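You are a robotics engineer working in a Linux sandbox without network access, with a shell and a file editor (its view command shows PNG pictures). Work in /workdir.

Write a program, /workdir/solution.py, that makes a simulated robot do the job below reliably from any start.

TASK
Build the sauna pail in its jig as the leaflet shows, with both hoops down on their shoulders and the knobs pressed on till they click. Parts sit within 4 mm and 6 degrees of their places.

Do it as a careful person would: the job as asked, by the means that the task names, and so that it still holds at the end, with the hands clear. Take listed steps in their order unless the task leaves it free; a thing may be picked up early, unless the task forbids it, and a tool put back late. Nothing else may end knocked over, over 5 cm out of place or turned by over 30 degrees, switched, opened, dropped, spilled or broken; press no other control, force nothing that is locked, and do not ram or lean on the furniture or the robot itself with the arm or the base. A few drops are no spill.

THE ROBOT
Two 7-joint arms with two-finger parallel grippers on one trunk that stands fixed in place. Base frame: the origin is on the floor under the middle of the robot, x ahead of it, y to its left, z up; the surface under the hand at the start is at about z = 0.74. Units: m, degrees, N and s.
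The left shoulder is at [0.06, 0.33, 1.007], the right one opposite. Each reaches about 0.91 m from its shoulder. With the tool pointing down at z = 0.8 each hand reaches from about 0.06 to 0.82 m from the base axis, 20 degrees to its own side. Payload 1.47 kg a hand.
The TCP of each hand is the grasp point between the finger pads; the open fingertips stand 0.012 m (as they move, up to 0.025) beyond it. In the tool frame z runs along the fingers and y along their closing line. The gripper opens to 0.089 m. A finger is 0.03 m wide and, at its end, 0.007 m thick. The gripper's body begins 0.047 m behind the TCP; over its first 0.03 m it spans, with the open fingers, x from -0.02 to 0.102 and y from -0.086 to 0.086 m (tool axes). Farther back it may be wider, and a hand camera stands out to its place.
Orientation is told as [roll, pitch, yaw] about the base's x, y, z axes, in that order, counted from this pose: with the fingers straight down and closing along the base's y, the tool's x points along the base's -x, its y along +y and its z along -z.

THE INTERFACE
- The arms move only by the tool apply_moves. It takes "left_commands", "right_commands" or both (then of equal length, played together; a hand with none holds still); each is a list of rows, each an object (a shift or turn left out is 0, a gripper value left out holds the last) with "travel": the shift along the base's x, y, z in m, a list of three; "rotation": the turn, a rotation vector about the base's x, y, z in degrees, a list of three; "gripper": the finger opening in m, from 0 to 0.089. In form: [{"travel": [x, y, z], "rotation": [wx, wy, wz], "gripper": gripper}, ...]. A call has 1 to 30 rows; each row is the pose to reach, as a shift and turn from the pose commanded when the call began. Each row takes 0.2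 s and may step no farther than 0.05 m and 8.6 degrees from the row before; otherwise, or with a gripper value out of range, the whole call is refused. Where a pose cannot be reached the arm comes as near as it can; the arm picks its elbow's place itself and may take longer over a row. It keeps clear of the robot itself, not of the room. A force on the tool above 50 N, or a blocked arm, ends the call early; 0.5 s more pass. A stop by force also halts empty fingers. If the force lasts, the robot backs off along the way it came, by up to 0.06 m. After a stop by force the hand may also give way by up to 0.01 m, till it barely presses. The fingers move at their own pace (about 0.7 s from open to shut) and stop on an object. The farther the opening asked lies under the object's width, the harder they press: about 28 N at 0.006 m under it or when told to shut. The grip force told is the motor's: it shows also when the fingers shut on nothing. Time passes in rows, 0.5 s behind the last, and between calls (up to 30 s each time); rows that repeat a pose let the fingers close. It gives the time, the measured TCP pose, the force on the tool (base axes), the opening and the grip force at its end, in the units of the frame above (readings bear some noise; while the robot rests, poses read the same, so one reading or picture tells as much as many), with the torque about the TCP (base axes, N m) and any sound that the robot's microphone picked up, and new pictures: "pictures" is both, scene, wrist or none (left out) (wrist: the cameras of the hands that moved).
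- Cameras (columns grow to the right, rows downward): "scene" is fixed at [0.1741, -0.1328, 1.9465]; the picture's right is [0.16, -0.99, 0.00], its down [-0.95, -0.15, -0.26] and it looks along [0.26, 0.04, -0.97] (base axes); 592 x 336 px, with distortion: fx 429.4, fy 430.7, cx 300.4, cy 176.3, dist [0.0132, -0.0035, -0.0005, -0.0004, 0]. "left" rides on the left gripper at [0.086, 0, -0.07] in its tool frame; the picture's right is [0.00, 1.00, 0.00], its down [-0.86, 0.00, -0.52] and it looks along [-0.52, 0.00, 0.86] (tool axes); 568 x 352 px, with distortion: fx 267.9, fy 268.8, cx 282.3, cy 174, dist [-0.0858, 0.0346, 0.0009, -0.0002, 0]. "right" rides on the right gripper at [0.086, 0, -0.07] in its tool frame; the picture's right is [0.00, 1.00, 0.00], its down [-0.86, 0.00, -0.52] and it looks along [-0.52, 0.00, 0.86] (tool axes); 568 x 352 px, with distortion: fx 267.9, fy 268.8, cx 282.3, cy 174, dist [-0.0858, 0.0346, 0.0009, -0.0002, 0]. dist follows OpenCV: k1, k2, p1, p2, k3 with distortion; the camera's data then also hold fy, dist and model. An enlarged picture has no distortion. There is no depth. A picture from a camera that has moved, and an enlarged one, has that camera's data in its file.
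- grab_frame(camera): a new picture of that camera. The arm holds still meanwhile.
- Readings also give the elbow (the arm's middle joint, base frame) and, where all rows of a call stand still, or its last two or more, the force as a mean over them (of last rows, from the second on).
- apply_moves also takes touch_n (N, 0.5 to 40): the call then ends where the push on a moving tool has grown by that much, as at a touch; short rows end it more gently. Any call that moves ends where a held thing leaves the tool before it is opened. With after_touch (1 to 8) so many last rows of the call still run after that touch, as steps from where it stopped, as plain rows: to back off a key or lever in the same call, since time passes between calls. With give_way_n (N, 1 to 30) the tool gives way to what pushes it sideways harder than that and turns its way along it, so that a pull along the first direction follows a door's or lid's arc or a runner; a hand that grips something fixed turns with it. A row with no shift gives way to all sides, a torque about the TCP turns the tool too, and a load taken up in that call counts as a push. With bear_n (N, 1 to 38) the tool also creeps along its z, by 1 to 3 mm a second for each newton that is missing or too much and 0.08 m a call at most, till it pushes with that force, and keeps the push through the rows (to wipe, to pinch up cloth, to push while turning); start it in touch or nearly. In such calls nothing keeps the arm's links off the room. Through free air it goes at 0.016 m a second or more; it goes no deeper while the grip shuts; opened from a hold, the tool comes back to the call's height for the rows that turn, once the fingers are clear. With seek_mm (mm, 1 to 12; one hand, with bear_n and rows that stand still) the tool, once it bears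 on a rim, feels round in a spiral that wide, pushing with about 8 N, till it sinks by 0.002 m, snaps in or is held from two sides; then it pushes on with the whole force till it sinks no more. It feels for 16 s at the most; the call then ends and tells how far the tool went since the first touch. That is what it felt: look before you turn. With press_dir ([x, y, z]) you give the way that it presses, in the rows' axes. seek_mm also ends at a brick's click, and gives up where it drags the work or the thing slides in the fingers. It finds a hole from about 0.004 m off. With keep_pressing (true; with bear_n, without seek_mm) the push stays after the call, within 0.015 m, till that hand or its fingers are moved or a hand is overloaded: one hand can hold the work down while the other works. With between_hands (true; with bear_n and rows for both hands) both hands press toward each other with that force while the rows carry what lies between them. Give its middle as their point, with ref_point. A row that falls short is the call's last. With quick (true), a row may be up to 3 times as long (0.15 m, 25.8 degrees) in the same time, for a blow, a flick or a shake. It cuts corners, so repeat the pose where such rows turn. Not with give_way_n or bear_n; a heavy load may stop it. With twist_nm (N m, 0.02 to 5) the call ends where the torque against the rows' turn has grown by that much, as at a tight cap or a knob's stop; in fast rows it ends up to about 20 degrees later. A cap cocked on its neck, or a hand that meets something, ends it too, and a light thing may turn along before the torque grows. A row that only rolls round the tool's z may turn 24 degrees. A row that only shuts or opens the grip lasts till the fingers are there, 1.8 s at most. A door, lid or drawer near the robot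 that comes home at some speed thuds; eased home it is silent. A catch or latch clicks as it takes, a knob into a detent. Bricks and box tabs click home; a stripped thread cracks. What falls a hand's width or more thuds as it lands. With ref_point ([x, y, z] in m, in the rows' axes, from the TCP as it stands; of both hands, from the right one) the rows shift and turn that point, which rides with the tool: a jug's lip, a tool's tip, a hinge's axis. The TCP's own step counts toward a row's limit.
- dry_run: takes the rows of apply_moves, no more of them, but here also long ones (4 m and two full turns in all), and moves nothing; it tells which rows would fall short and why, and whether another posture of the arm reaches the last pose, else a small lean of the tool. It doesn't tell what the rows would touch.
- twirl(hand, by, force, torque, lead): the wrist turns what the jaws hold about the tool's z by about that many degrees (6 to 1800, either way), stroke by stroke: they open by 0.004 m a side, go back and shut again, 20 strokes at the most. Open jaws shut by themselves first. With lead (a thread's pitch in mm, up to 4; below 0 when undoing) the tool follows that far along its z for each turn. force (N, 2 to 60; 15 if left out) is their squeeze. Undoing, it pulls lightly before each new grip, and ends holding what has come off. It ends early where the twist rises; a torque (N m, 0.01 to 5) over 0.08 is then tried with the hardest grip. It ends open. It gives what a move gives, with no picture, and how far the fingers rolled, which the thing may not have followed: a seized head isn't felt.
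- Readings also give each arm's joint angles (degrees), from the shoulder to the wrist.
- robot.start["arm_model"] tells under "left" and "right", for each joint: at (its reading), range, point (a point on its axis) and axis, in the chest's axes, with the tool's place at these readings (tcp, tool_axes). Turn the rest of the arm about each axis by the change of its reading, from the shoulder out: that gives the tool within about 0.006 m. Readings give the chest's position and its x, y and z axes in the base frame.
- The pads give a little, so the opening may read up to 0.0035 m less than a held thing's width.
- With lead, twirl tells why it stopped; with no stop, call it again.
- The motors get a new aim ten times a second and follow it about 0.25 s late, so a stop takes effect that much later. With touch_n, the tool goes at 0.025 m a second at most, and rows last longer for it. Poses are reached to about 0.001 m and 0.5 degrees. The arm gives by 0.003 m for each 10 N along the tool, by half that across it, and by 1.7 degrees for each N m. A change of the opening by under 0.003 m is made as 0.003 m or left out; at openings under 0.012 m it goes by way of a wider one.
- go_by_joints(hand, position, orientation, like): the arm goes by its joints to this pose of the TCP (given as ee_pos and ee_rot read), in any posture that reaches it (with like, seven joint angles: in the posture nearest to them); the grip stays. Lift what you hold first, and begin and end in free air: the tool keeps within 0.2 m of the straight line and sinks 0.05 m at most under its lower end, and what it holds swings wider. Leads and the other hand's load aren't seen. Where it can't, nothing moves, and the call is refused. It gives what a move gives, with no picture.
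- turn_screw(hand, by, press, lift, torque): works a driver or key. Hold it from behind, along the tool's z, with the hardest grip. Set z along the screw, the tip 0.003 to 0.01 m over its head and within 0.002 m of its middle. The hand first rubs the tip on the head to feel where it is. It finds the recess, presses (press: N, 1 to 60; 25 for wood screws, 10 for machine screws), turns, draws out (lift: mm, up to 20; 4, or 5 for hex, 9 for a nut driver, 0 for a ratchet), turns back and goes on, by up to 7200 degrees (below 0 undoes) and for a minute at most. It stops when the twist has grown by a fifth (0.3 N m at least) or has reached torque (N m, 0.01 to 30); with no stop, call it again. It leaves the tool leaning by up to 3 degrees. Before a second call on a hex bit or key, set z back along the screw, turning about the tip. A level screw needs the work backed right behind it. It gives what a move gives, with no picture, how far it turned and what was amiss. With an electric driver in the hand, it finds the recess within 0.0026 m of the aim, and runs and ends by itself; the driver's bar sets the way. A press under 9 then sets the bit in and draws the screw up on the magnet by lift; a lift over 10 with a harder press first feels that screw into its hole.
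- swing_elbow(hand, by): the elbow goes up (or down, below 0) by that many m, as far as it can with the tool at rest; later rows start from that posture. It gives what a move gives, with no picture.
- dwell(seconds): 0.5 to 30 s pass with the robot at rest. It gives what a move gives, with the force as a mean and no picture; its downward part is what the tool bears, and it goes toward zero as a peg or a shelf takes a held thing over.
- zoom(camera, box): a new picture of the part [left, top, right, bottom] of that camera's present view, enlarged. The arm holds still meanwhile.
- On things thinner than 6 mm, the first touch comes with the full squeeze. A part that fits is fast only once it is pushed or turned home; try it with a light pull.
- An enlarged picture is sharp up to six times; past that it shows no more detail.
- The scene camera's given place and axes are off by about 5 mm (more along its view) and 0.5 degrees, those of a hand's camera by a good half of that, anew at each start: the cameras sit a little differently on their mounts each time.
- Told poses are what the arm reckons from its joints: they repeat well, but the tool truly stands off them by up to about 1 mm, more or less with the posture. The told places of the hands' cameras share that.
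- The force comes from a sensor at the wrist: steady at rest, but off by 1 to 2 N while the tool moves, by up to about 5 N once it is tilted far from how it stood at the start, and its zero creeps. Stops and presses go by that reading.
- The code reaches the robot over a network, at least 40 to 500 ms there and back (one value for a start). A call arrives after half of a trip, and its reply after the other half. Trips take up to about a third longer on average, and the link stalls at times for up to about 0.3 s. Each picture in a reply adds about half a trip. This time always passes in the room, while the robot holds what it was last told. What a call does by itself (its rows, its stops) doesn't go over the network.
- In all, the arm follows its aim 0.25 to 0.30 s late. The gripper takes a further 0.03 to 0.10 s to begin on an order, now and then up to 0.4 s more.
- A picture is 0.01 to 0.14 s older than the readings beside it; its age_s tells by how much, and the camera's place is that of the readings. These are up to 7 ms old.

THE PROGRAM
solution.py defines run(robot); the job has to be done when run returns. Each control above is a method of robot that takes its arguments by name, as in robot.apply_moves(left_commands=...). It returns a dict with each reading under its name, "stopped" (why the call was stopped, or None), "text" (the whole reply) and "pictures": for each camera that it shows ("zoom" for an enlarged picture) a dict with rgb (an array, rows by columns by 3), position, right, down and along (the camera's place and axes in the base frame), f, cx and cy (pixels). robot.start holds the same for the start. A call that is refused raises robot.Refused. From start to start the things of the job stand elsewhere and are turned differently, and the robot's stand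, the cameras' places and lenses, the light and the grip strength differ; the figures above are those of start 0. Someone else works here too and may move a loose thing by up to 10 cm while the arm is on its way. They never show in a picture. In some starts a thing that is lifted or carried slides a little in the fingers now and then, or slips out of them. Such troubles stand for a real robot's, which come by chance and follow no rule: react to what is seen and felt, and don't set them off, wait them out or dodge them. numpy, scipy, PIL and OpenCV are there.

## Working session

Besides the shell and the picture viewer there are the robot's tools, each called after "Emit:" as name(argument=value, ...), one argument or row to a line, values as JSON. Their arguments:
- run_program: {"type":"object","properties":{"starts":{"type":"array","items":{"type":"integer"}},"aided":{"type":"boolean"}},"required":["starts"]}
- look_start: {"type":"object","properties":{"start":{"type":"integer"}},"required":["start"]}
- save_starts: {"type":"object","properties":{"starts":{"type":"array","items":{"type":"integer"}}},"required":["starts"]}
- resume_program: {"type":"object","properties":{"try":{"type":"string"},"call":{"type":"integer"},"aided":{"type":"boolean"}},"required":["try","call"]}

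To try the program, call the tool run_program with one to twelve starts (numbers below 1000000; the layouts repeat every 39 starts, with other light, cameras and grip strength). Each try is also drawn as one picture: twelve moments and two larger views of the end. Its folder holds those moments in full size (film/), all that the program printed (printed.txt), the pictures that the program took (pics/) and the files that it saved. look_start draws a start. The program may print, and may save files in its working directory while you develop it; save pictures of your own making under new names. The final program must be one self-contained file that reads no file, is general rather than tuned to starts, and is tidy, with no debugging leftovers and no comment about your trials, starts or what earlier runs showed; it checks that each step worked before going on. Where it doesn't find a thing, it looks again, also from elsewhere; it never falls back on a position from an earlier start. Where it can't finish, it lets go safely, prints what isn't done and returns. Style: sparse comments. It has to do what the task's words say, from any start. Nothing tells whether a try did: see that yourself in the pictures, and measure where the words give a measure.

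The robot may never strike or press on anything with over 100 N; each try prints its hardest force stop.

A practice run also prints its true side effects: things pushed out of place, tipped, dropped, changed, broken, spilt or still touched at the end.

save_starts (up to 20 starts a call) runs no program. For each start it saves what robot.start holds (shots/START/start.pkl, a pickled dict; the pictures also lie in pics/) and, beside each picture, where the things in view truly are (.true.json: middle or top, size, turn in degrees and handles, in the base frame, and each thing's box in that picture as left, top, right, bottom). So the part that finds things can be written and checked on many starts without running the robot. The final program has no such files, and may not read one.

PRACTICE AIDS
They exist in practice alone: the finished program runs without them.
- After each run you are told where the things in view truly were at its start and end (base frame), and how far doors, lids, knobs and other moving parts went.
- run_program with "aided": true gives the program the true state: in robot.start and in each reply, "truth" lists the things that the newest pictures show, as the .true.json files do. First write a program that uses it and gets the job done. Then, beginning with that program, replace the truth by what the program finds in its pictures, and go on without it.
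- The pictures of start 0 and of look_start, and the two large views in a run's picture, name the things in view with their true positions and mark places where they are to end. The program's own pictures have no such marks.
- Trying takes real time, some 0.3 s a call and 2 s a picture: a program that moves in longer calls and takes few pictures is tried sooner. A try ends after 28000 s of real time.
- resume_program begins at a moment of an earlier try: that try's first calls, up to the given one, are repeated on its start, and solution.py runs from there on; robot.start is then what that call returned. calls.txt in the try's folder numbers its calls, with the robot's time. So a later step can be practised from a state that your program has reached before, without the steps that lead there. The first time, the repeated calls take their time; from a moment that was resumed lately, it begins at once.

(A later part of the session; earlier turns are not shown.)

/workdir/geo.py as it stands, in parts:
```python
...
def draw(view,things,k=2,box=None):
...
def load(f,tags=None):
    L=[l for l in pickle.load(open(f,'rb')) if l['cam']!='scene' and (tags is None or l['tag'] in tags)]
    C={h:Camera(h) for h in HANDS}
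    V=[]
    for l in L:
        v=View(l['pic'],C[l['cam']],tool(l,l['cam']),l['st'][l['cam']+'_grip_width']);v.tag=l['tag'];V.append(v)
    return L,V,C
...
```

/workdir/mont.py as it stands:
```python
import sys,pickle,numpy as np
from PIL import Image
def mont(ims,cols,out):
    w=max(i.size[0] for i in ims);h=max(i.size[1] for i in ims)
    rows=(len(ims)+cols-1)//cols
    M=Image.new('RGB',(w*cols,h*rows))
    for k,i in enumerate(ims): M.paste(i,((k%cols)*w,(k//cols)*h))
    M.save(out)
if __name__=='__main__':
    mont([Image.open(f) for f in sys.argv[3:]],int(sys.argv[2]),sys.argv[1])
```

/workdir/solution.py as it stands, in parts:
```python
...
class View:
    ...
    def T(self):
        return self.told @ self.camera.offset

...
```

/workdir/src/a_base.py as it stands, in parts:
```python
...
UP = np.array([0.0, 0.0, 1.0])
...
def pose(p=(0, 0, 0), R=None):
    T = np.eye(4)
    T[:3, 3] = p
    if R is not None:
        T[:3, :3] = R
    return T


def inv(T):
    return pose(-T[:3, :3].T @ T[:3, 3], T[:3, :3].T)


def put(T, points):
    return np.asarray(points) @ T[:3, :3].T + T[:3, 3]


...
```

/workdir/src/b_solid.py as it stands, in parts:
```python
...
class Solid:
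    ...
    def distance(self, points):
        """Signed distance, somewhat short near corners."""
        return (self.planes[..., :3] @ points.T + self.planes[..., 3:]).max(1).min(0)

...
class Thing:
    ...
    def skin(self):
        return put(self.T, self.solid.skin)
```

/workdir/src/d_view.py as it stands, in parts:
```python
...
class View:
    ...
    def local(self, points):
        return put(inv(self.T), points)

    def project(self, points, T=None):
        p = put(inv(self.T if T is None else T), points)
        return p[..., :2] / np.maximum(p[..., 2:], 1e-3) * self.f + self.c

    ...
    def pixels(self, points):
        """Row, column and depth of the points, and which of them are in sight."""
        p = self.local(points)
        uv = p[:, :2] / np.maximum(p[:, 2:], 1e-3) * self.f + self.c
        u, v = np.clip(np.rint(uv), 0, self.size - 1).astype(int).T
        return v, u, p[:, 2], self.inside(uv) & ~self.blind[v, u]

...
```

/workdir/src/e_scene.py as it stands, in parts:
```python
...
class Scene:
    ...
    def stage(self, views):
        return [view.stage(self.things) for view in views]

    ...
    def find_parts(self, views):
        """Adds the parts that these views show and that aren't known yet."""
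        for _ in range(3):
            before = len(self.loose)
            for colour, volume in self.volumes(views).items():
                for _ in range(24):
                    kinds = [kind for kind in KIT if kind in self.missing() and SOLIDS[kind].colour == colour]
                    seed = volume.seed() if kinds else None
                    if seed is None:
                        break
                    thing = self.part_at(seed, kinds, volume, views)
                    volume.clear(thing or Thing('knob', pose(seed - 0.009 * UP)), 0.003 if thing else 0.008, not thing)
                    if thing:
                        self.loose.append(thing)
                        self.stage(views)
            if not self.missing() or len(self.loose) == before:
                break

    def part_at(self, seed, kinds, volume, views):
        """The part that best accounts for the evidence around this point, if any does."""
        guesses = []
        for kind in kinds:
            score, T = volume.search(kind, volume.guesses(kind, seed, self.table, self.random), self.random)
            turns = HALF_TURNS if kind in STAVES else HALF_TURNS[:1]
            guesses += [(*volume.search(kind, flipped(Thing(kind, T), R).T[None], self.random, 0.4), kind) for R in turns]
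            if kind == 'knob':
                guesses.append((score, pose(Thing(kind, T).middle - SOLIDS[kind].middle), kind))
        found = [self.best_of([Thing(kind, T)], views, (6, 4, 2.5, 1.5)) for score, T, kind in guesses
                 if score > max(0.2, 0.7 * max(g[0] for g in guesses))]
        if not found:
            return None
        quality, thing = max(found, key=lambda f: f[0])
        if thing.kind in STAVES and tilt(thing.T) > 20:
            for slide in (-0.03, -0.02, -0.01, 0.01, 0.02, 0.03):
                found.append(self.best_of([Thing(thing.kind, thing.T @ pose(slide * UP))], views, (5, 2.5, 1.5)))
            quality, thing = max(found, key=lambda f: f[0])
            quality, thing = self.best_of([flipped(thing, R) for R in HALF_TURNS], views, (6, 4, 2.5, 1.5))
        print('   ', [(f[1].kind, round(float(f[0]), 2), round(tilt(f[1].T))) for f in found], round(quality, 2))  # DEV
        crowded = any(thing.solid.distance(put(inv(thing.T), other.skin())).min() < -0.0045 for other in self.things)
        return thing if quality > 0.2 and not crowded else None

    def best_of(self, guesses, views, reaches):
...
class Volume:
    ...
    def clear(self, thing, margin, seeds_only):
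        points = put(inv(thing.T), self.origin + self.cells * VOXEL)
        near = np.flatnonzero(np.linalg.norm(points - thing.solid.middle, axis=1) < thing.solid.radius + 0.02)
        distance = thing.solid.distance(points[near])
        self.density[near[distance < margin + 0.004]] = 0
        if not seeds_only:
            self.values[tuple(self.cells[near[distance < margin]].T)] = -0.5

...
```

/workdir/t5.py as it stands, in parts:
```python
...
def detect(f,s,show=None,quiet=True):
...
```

View /workdir/v/a.png

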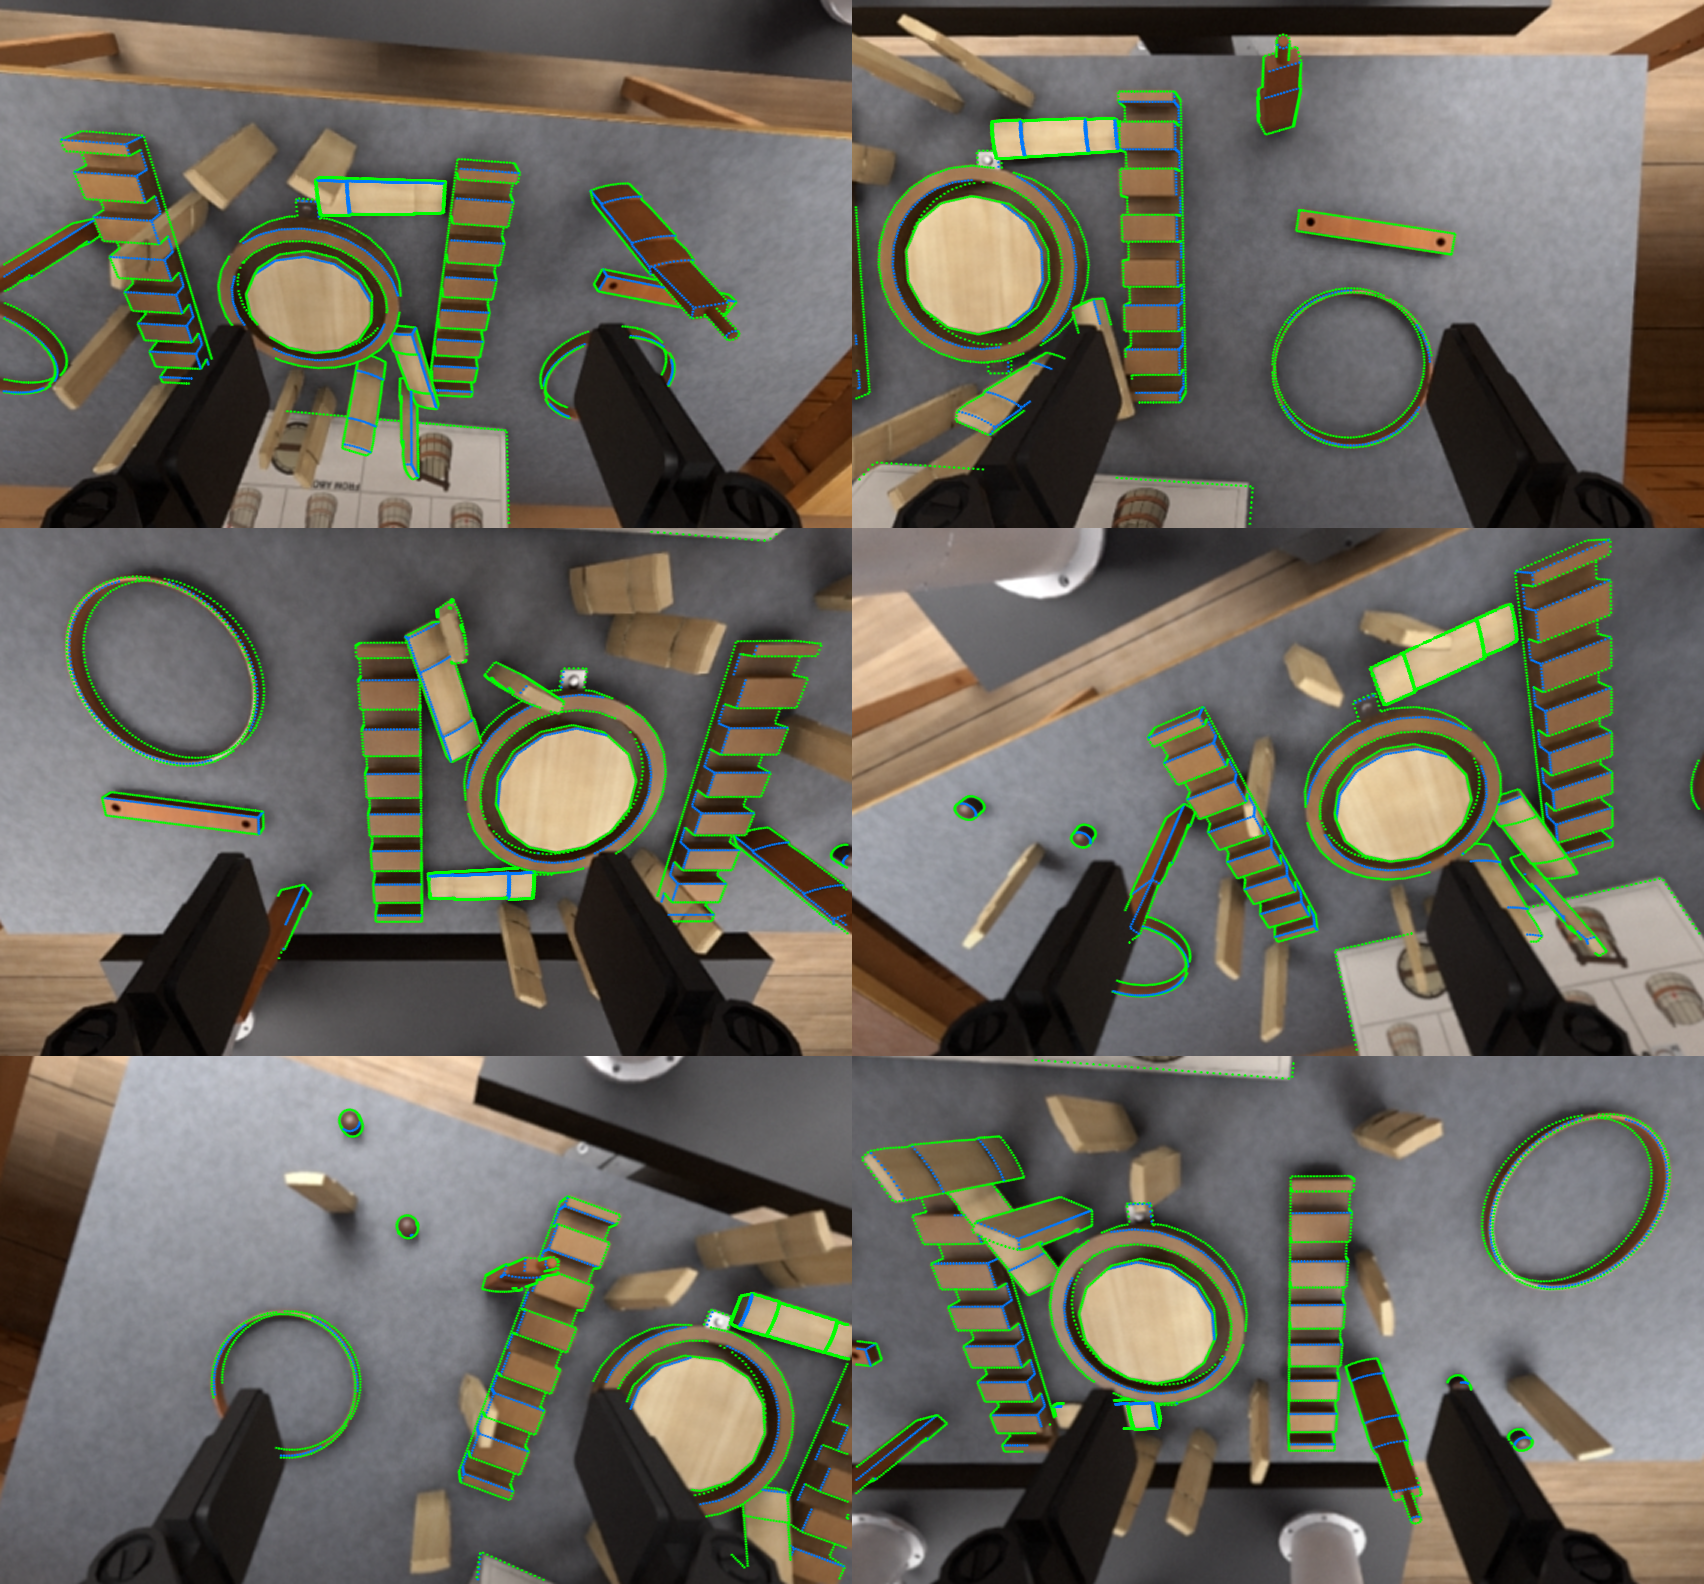

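```bash
cd /workdir; python - <<'E'
s=open('src/e_scene.py').read()
s=s.replace("""                    volume.clear(thing or Thing('knob', pose(seed - 0.009 * UP)), 0.003 if thing else 0.008, not thing)
                    if thing:
                        self.loose.append(thing)
""","""                    volume.clear(Thing('knob', pose(seed - 0.009 * UP)), 0.004, True)
                    if thing:
                        volume.clear(thing, 0.003, False)
                        self.loose.append(thing)
""")
s=s.replace("""        crowded = any(thing.solid.distance(put(inv(thing.T), other.skin())).min() < -0.0045 for other in self.things)
        return thing if quality > 0.2 and not crowded else None
""","""        core = put(thing.T, thing.solid.core)
        shared = max((other.solid.distance(put(inv(other.T), core)) < 0).mean() for other in self.things)
        return thing if quality > 0.2 and shared < 0.12 else None
""")
open('src/e_scene.py','w').write(s)
E
(python t5.py 12 32 16 5 1 > /tmp/o1 2>&1 &  python t5.py 13 27 4 25 33 > /tmp/o2 2>&1; wait; cat /tmp/o1 /tmp/o2)
```

```text
12 t [ 2.8  0.9 13. ] jig [ 430.2 -129.8  740.8] leaf [239.  65.] -4 edge 0.214 missing []
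   median err [1.35 0.46] [('short', 88), ('short', 78)]
32 t [ 2.8  1.4 18.3] jig [ 430.4 -129.8  739.1] leaf [227.  17.] 4 edge 0.214 missing []
   BAD wide [0.491, 0.302, 0.748] 32.0 0 d 6.1 dyaw 0 tilt 1.3
   median err [1.16 0.28] [('short', 87), ('short', 79), ('bar', 4), ('wide', 1)]
16 t [ 2.4  1.3 13.8] jig [580.5  20.  741.3] leaf [209. 103.] 0 edge 0.213 missing []
   BAD short [0.367, 0.112, 0.749] -75.0 88 d 16.5 dyaw 0 tilt 93.5
   median err [1.77 0.04] [('short', 88), ('short', 88), ('short', 94), ('short', 88), ('tall', 94), ('bar', 39)]
5 t [ 2.4  2.3 10.4] jig [430.6 -80.1 741.8] leaf [240.  80.] -7 edge 0.214 missing []
   median err [2.54 0.62] [('short', 88), ('bar', 3)]
1 t [2.3 0.6 9.9] jig [ 478.6 -129.3  740. ] leaf [223. -13.] 0 edge 0.213 missing []
   median err [1.63 0.15] [('short', 90), ('tall', 82)]
13 t [4.6 1.1 8.3] jig [579.8 -80.5 742.3] leaf [252. -40.] 3 edge 0.212 missing []
   median err [2.64 0.53] [('short', 81)]
27 t [ 2.4  1.7 12.5] jig [ 530.1 -180.5  741.5] leaf [ 235. -217.] 4 edge 0.217 missing []
   BAD short [0.742, -0.34, 0.783] -170.0 52 d 62.6 dyaw 0 tilt 0.0
   median err [2.19 0.32] [('short', 171), ('tall', 73), ('bar', 5)]
4 t [2.2 1.5 9.9] jig [580.4 -30.3 741.2] leaf [263.  14.] -2 edge 0.213 missing []
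   BAD short [0.46, 0.164, 0.802] 154.0 0 d 18.1 dyaw 1 tilt 0.1
   median err [1.97 0.53] []
25 t [2.2 1.2 8.7] jig [ 479.6 -130.8  739.4] leaf [239.  24.] -8 edge 0.215 missing []
   median err [1.09 0.24] [('tall', 83)]
33 t [2.7 3.8 9.8] jig [429.8 -79.3 740.2] leaf [ 242. -130.] 1 edge 0.215 missing []
   median err [1.07 0.32] [('short', 88), ('tall', 91)]
```

```bash
cd /workdir; cat > t6.py <<'E'
exec(open('t5.py').read().split("if __name__")[0])
def crops(S,V,p,n=8,half=0.12,name='v/a.png'):
    ims=[]
    p=np.array(p)
    sv=[v for v in S.stage([v for v in V if v.tag=='survey'])]
    sc=[(v.pixels(p[None])[3][0])/np.linalg.norm(v.T[:3,3]-p) for v in sv]
    for i in np.argsort(sc)[::-1][:n]:
        v=sv[i];k=4
        im=draw(v,S.things,k);uv=v.project(p)*k;r=half*v.f[0]/v.local(p)[2]*k
        ims.append(im.crop((uv[0]-r,uv[1]-r,uv[0]+r,uv[1]+r)).resize((420,420)))
    return ims
if __name__=='__main__':
    ims=[]
    for a in sys.argv[1:]:
        s,*ps=a.split(':');s=int(s)
        S,V,C=detect(glob.glob(f'runs/009_start{s}/log.pkl')[0],s,None,True)
        for p in ps:
            if p in KIT: p=[t for t in S.loose if t.kind==p][0].middle
            else: p=list(map(float,p.split(',')))
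            ims+=crops(S,V,p,4)
    mont(ims,4,'v/a.png')
E
python t6.py 4:0.46,0.164,0.8 27:0.742,-0.34,0.783 16:bar:0.367,0.112,0.749
```

```text
4 t [2.6 0.7 8.7] jig [580.4 -30.3 741.2] leaf [263.  14.] -2 edge 0.213 missing []
   BAD short [0.46, 0.164, 0.802] 154.0 0 d 18.1 dyaw 1 tilt 0.1
   median err [1.97 0.53] []
27 t [ 2.2  0.7 11.8] jig [ 530.1 -180.5  741.5] leaf [ 235. -217.] 4 edge 0.217 missing []
   BAD short [0.742, -0.34, 0.783] -170.0 52 d 62.6 dyaw 0 tilt 0.0
   median err [2.19 0.32] [('short', 171), ('tall', 73), ('bar', 5)]
16 t [ 2.7  0.9 13.6] jig [580.5  20.  741.3] leaf [209. 103.] 0 edge 0.213 missing []
   BAD short [0.367, 0.112, 0.749] -75.0 88 d 16.5 dyaw 0 tilt 93.5
   median err [1.77 0.04] [('short', 88), ('short', 88), ('short', 94), ('short', 88), ('tall', 94), ('bar', 39)]
```

View /workdir/v/a.png

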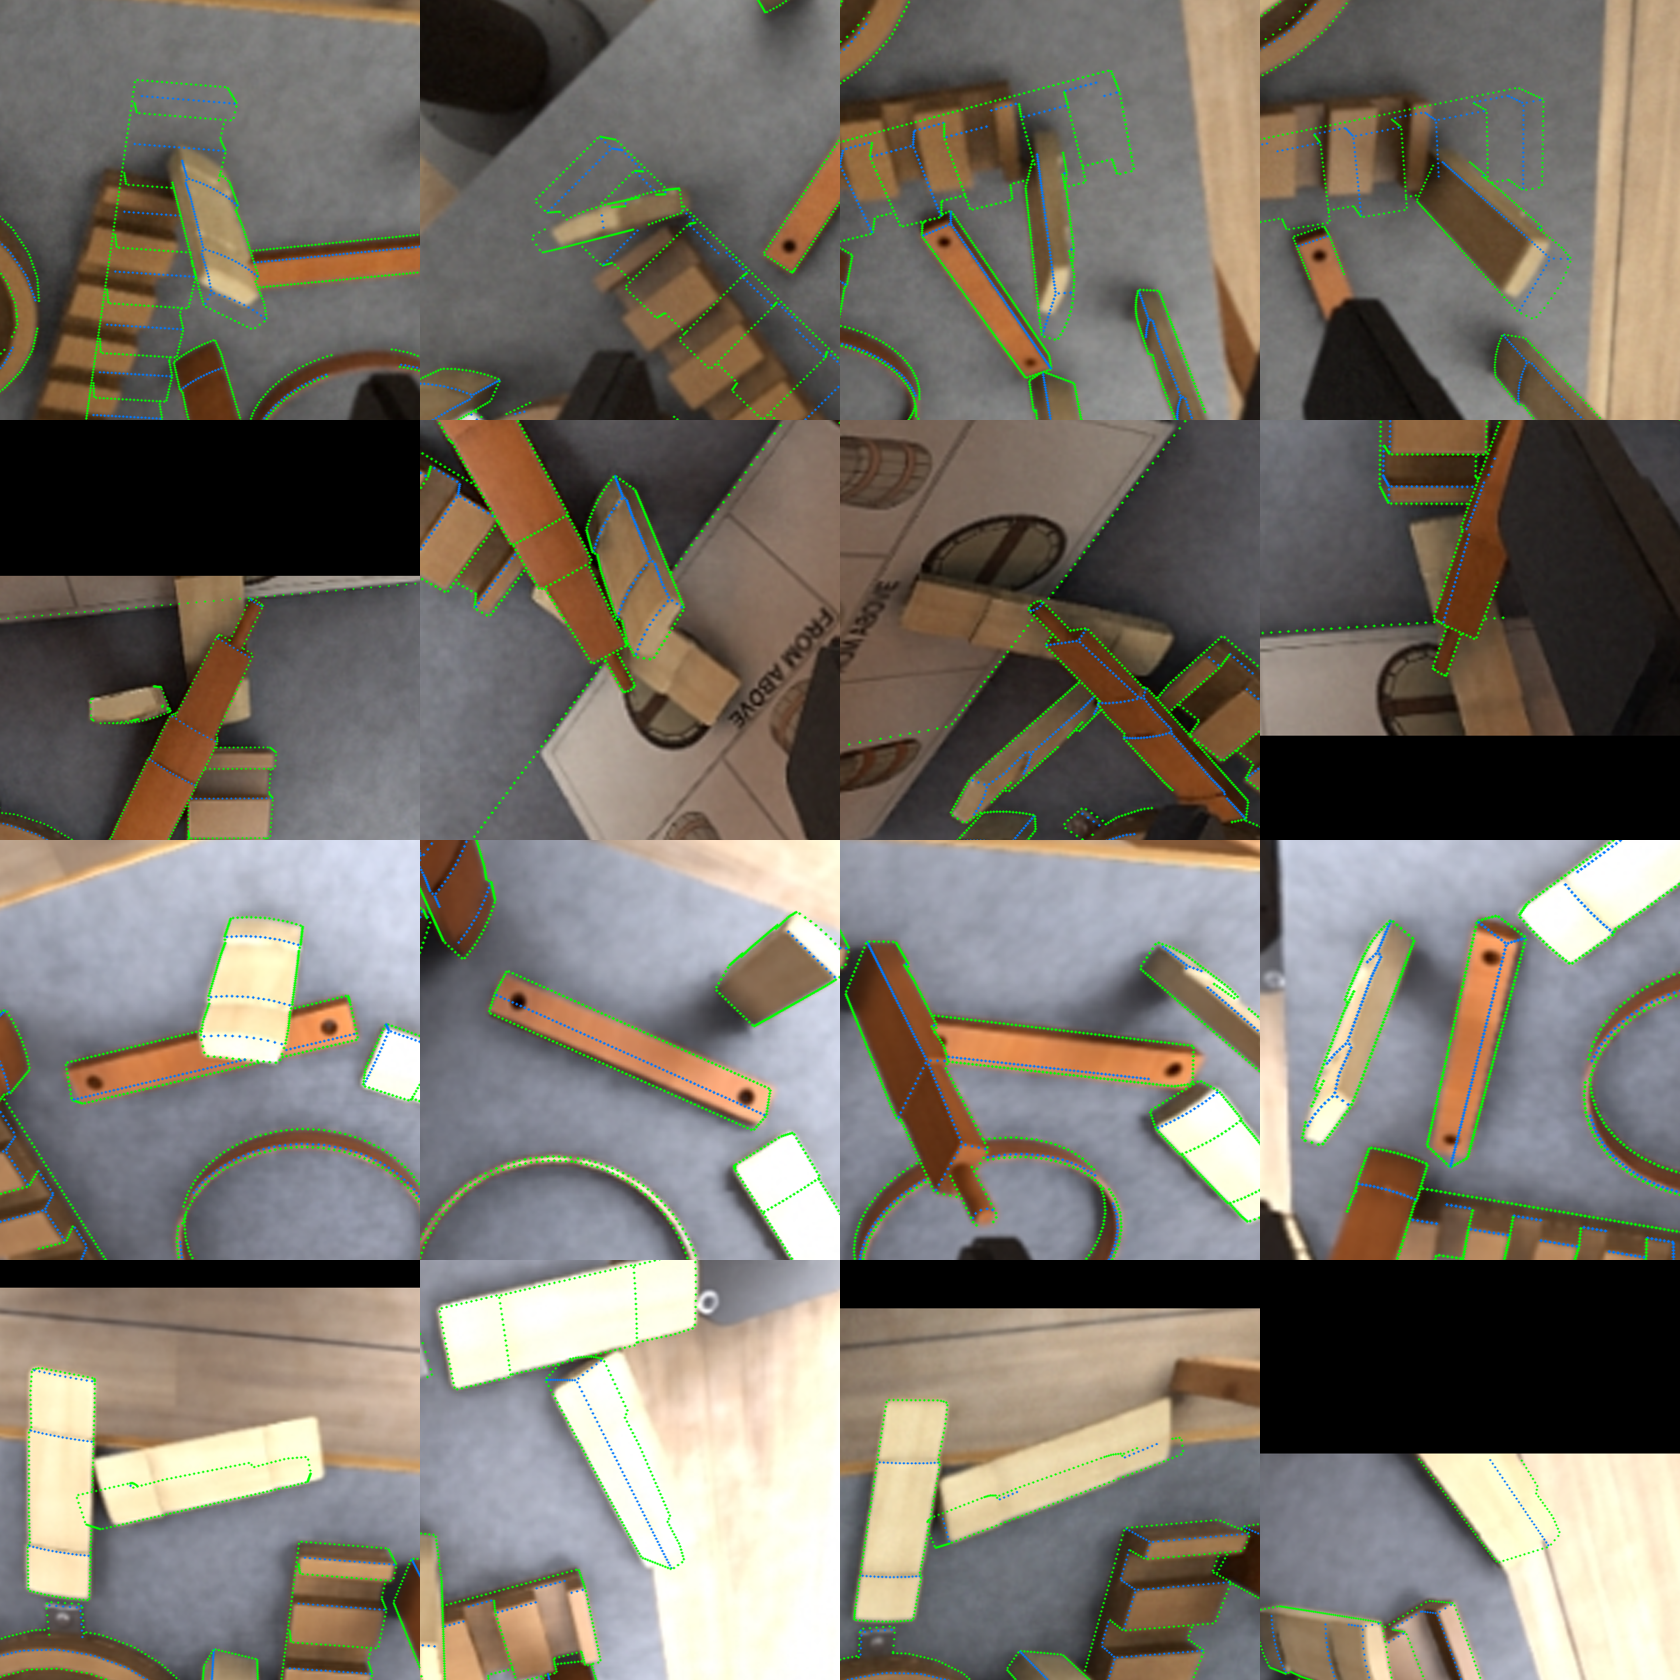

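```bash
cd /workdir; cat runs/009_start4/printed.txt | tail -20; python - <<'E'
exec(open('geo.py').read())
L,V,C=load('runs/009_start4/log.pkl',('over','survey'))
ims=[Image.open('shots/4/pics/000_scene.png').convert('RGB').resize((888,504))]+[Image.fromarray(V[i].rgb).resize((852,528)) for i in (0,2,6)]
mont(ims,2,'v/a.png')
E
```

```text
[ 0.581 -0.03 ] 0.84326345
```

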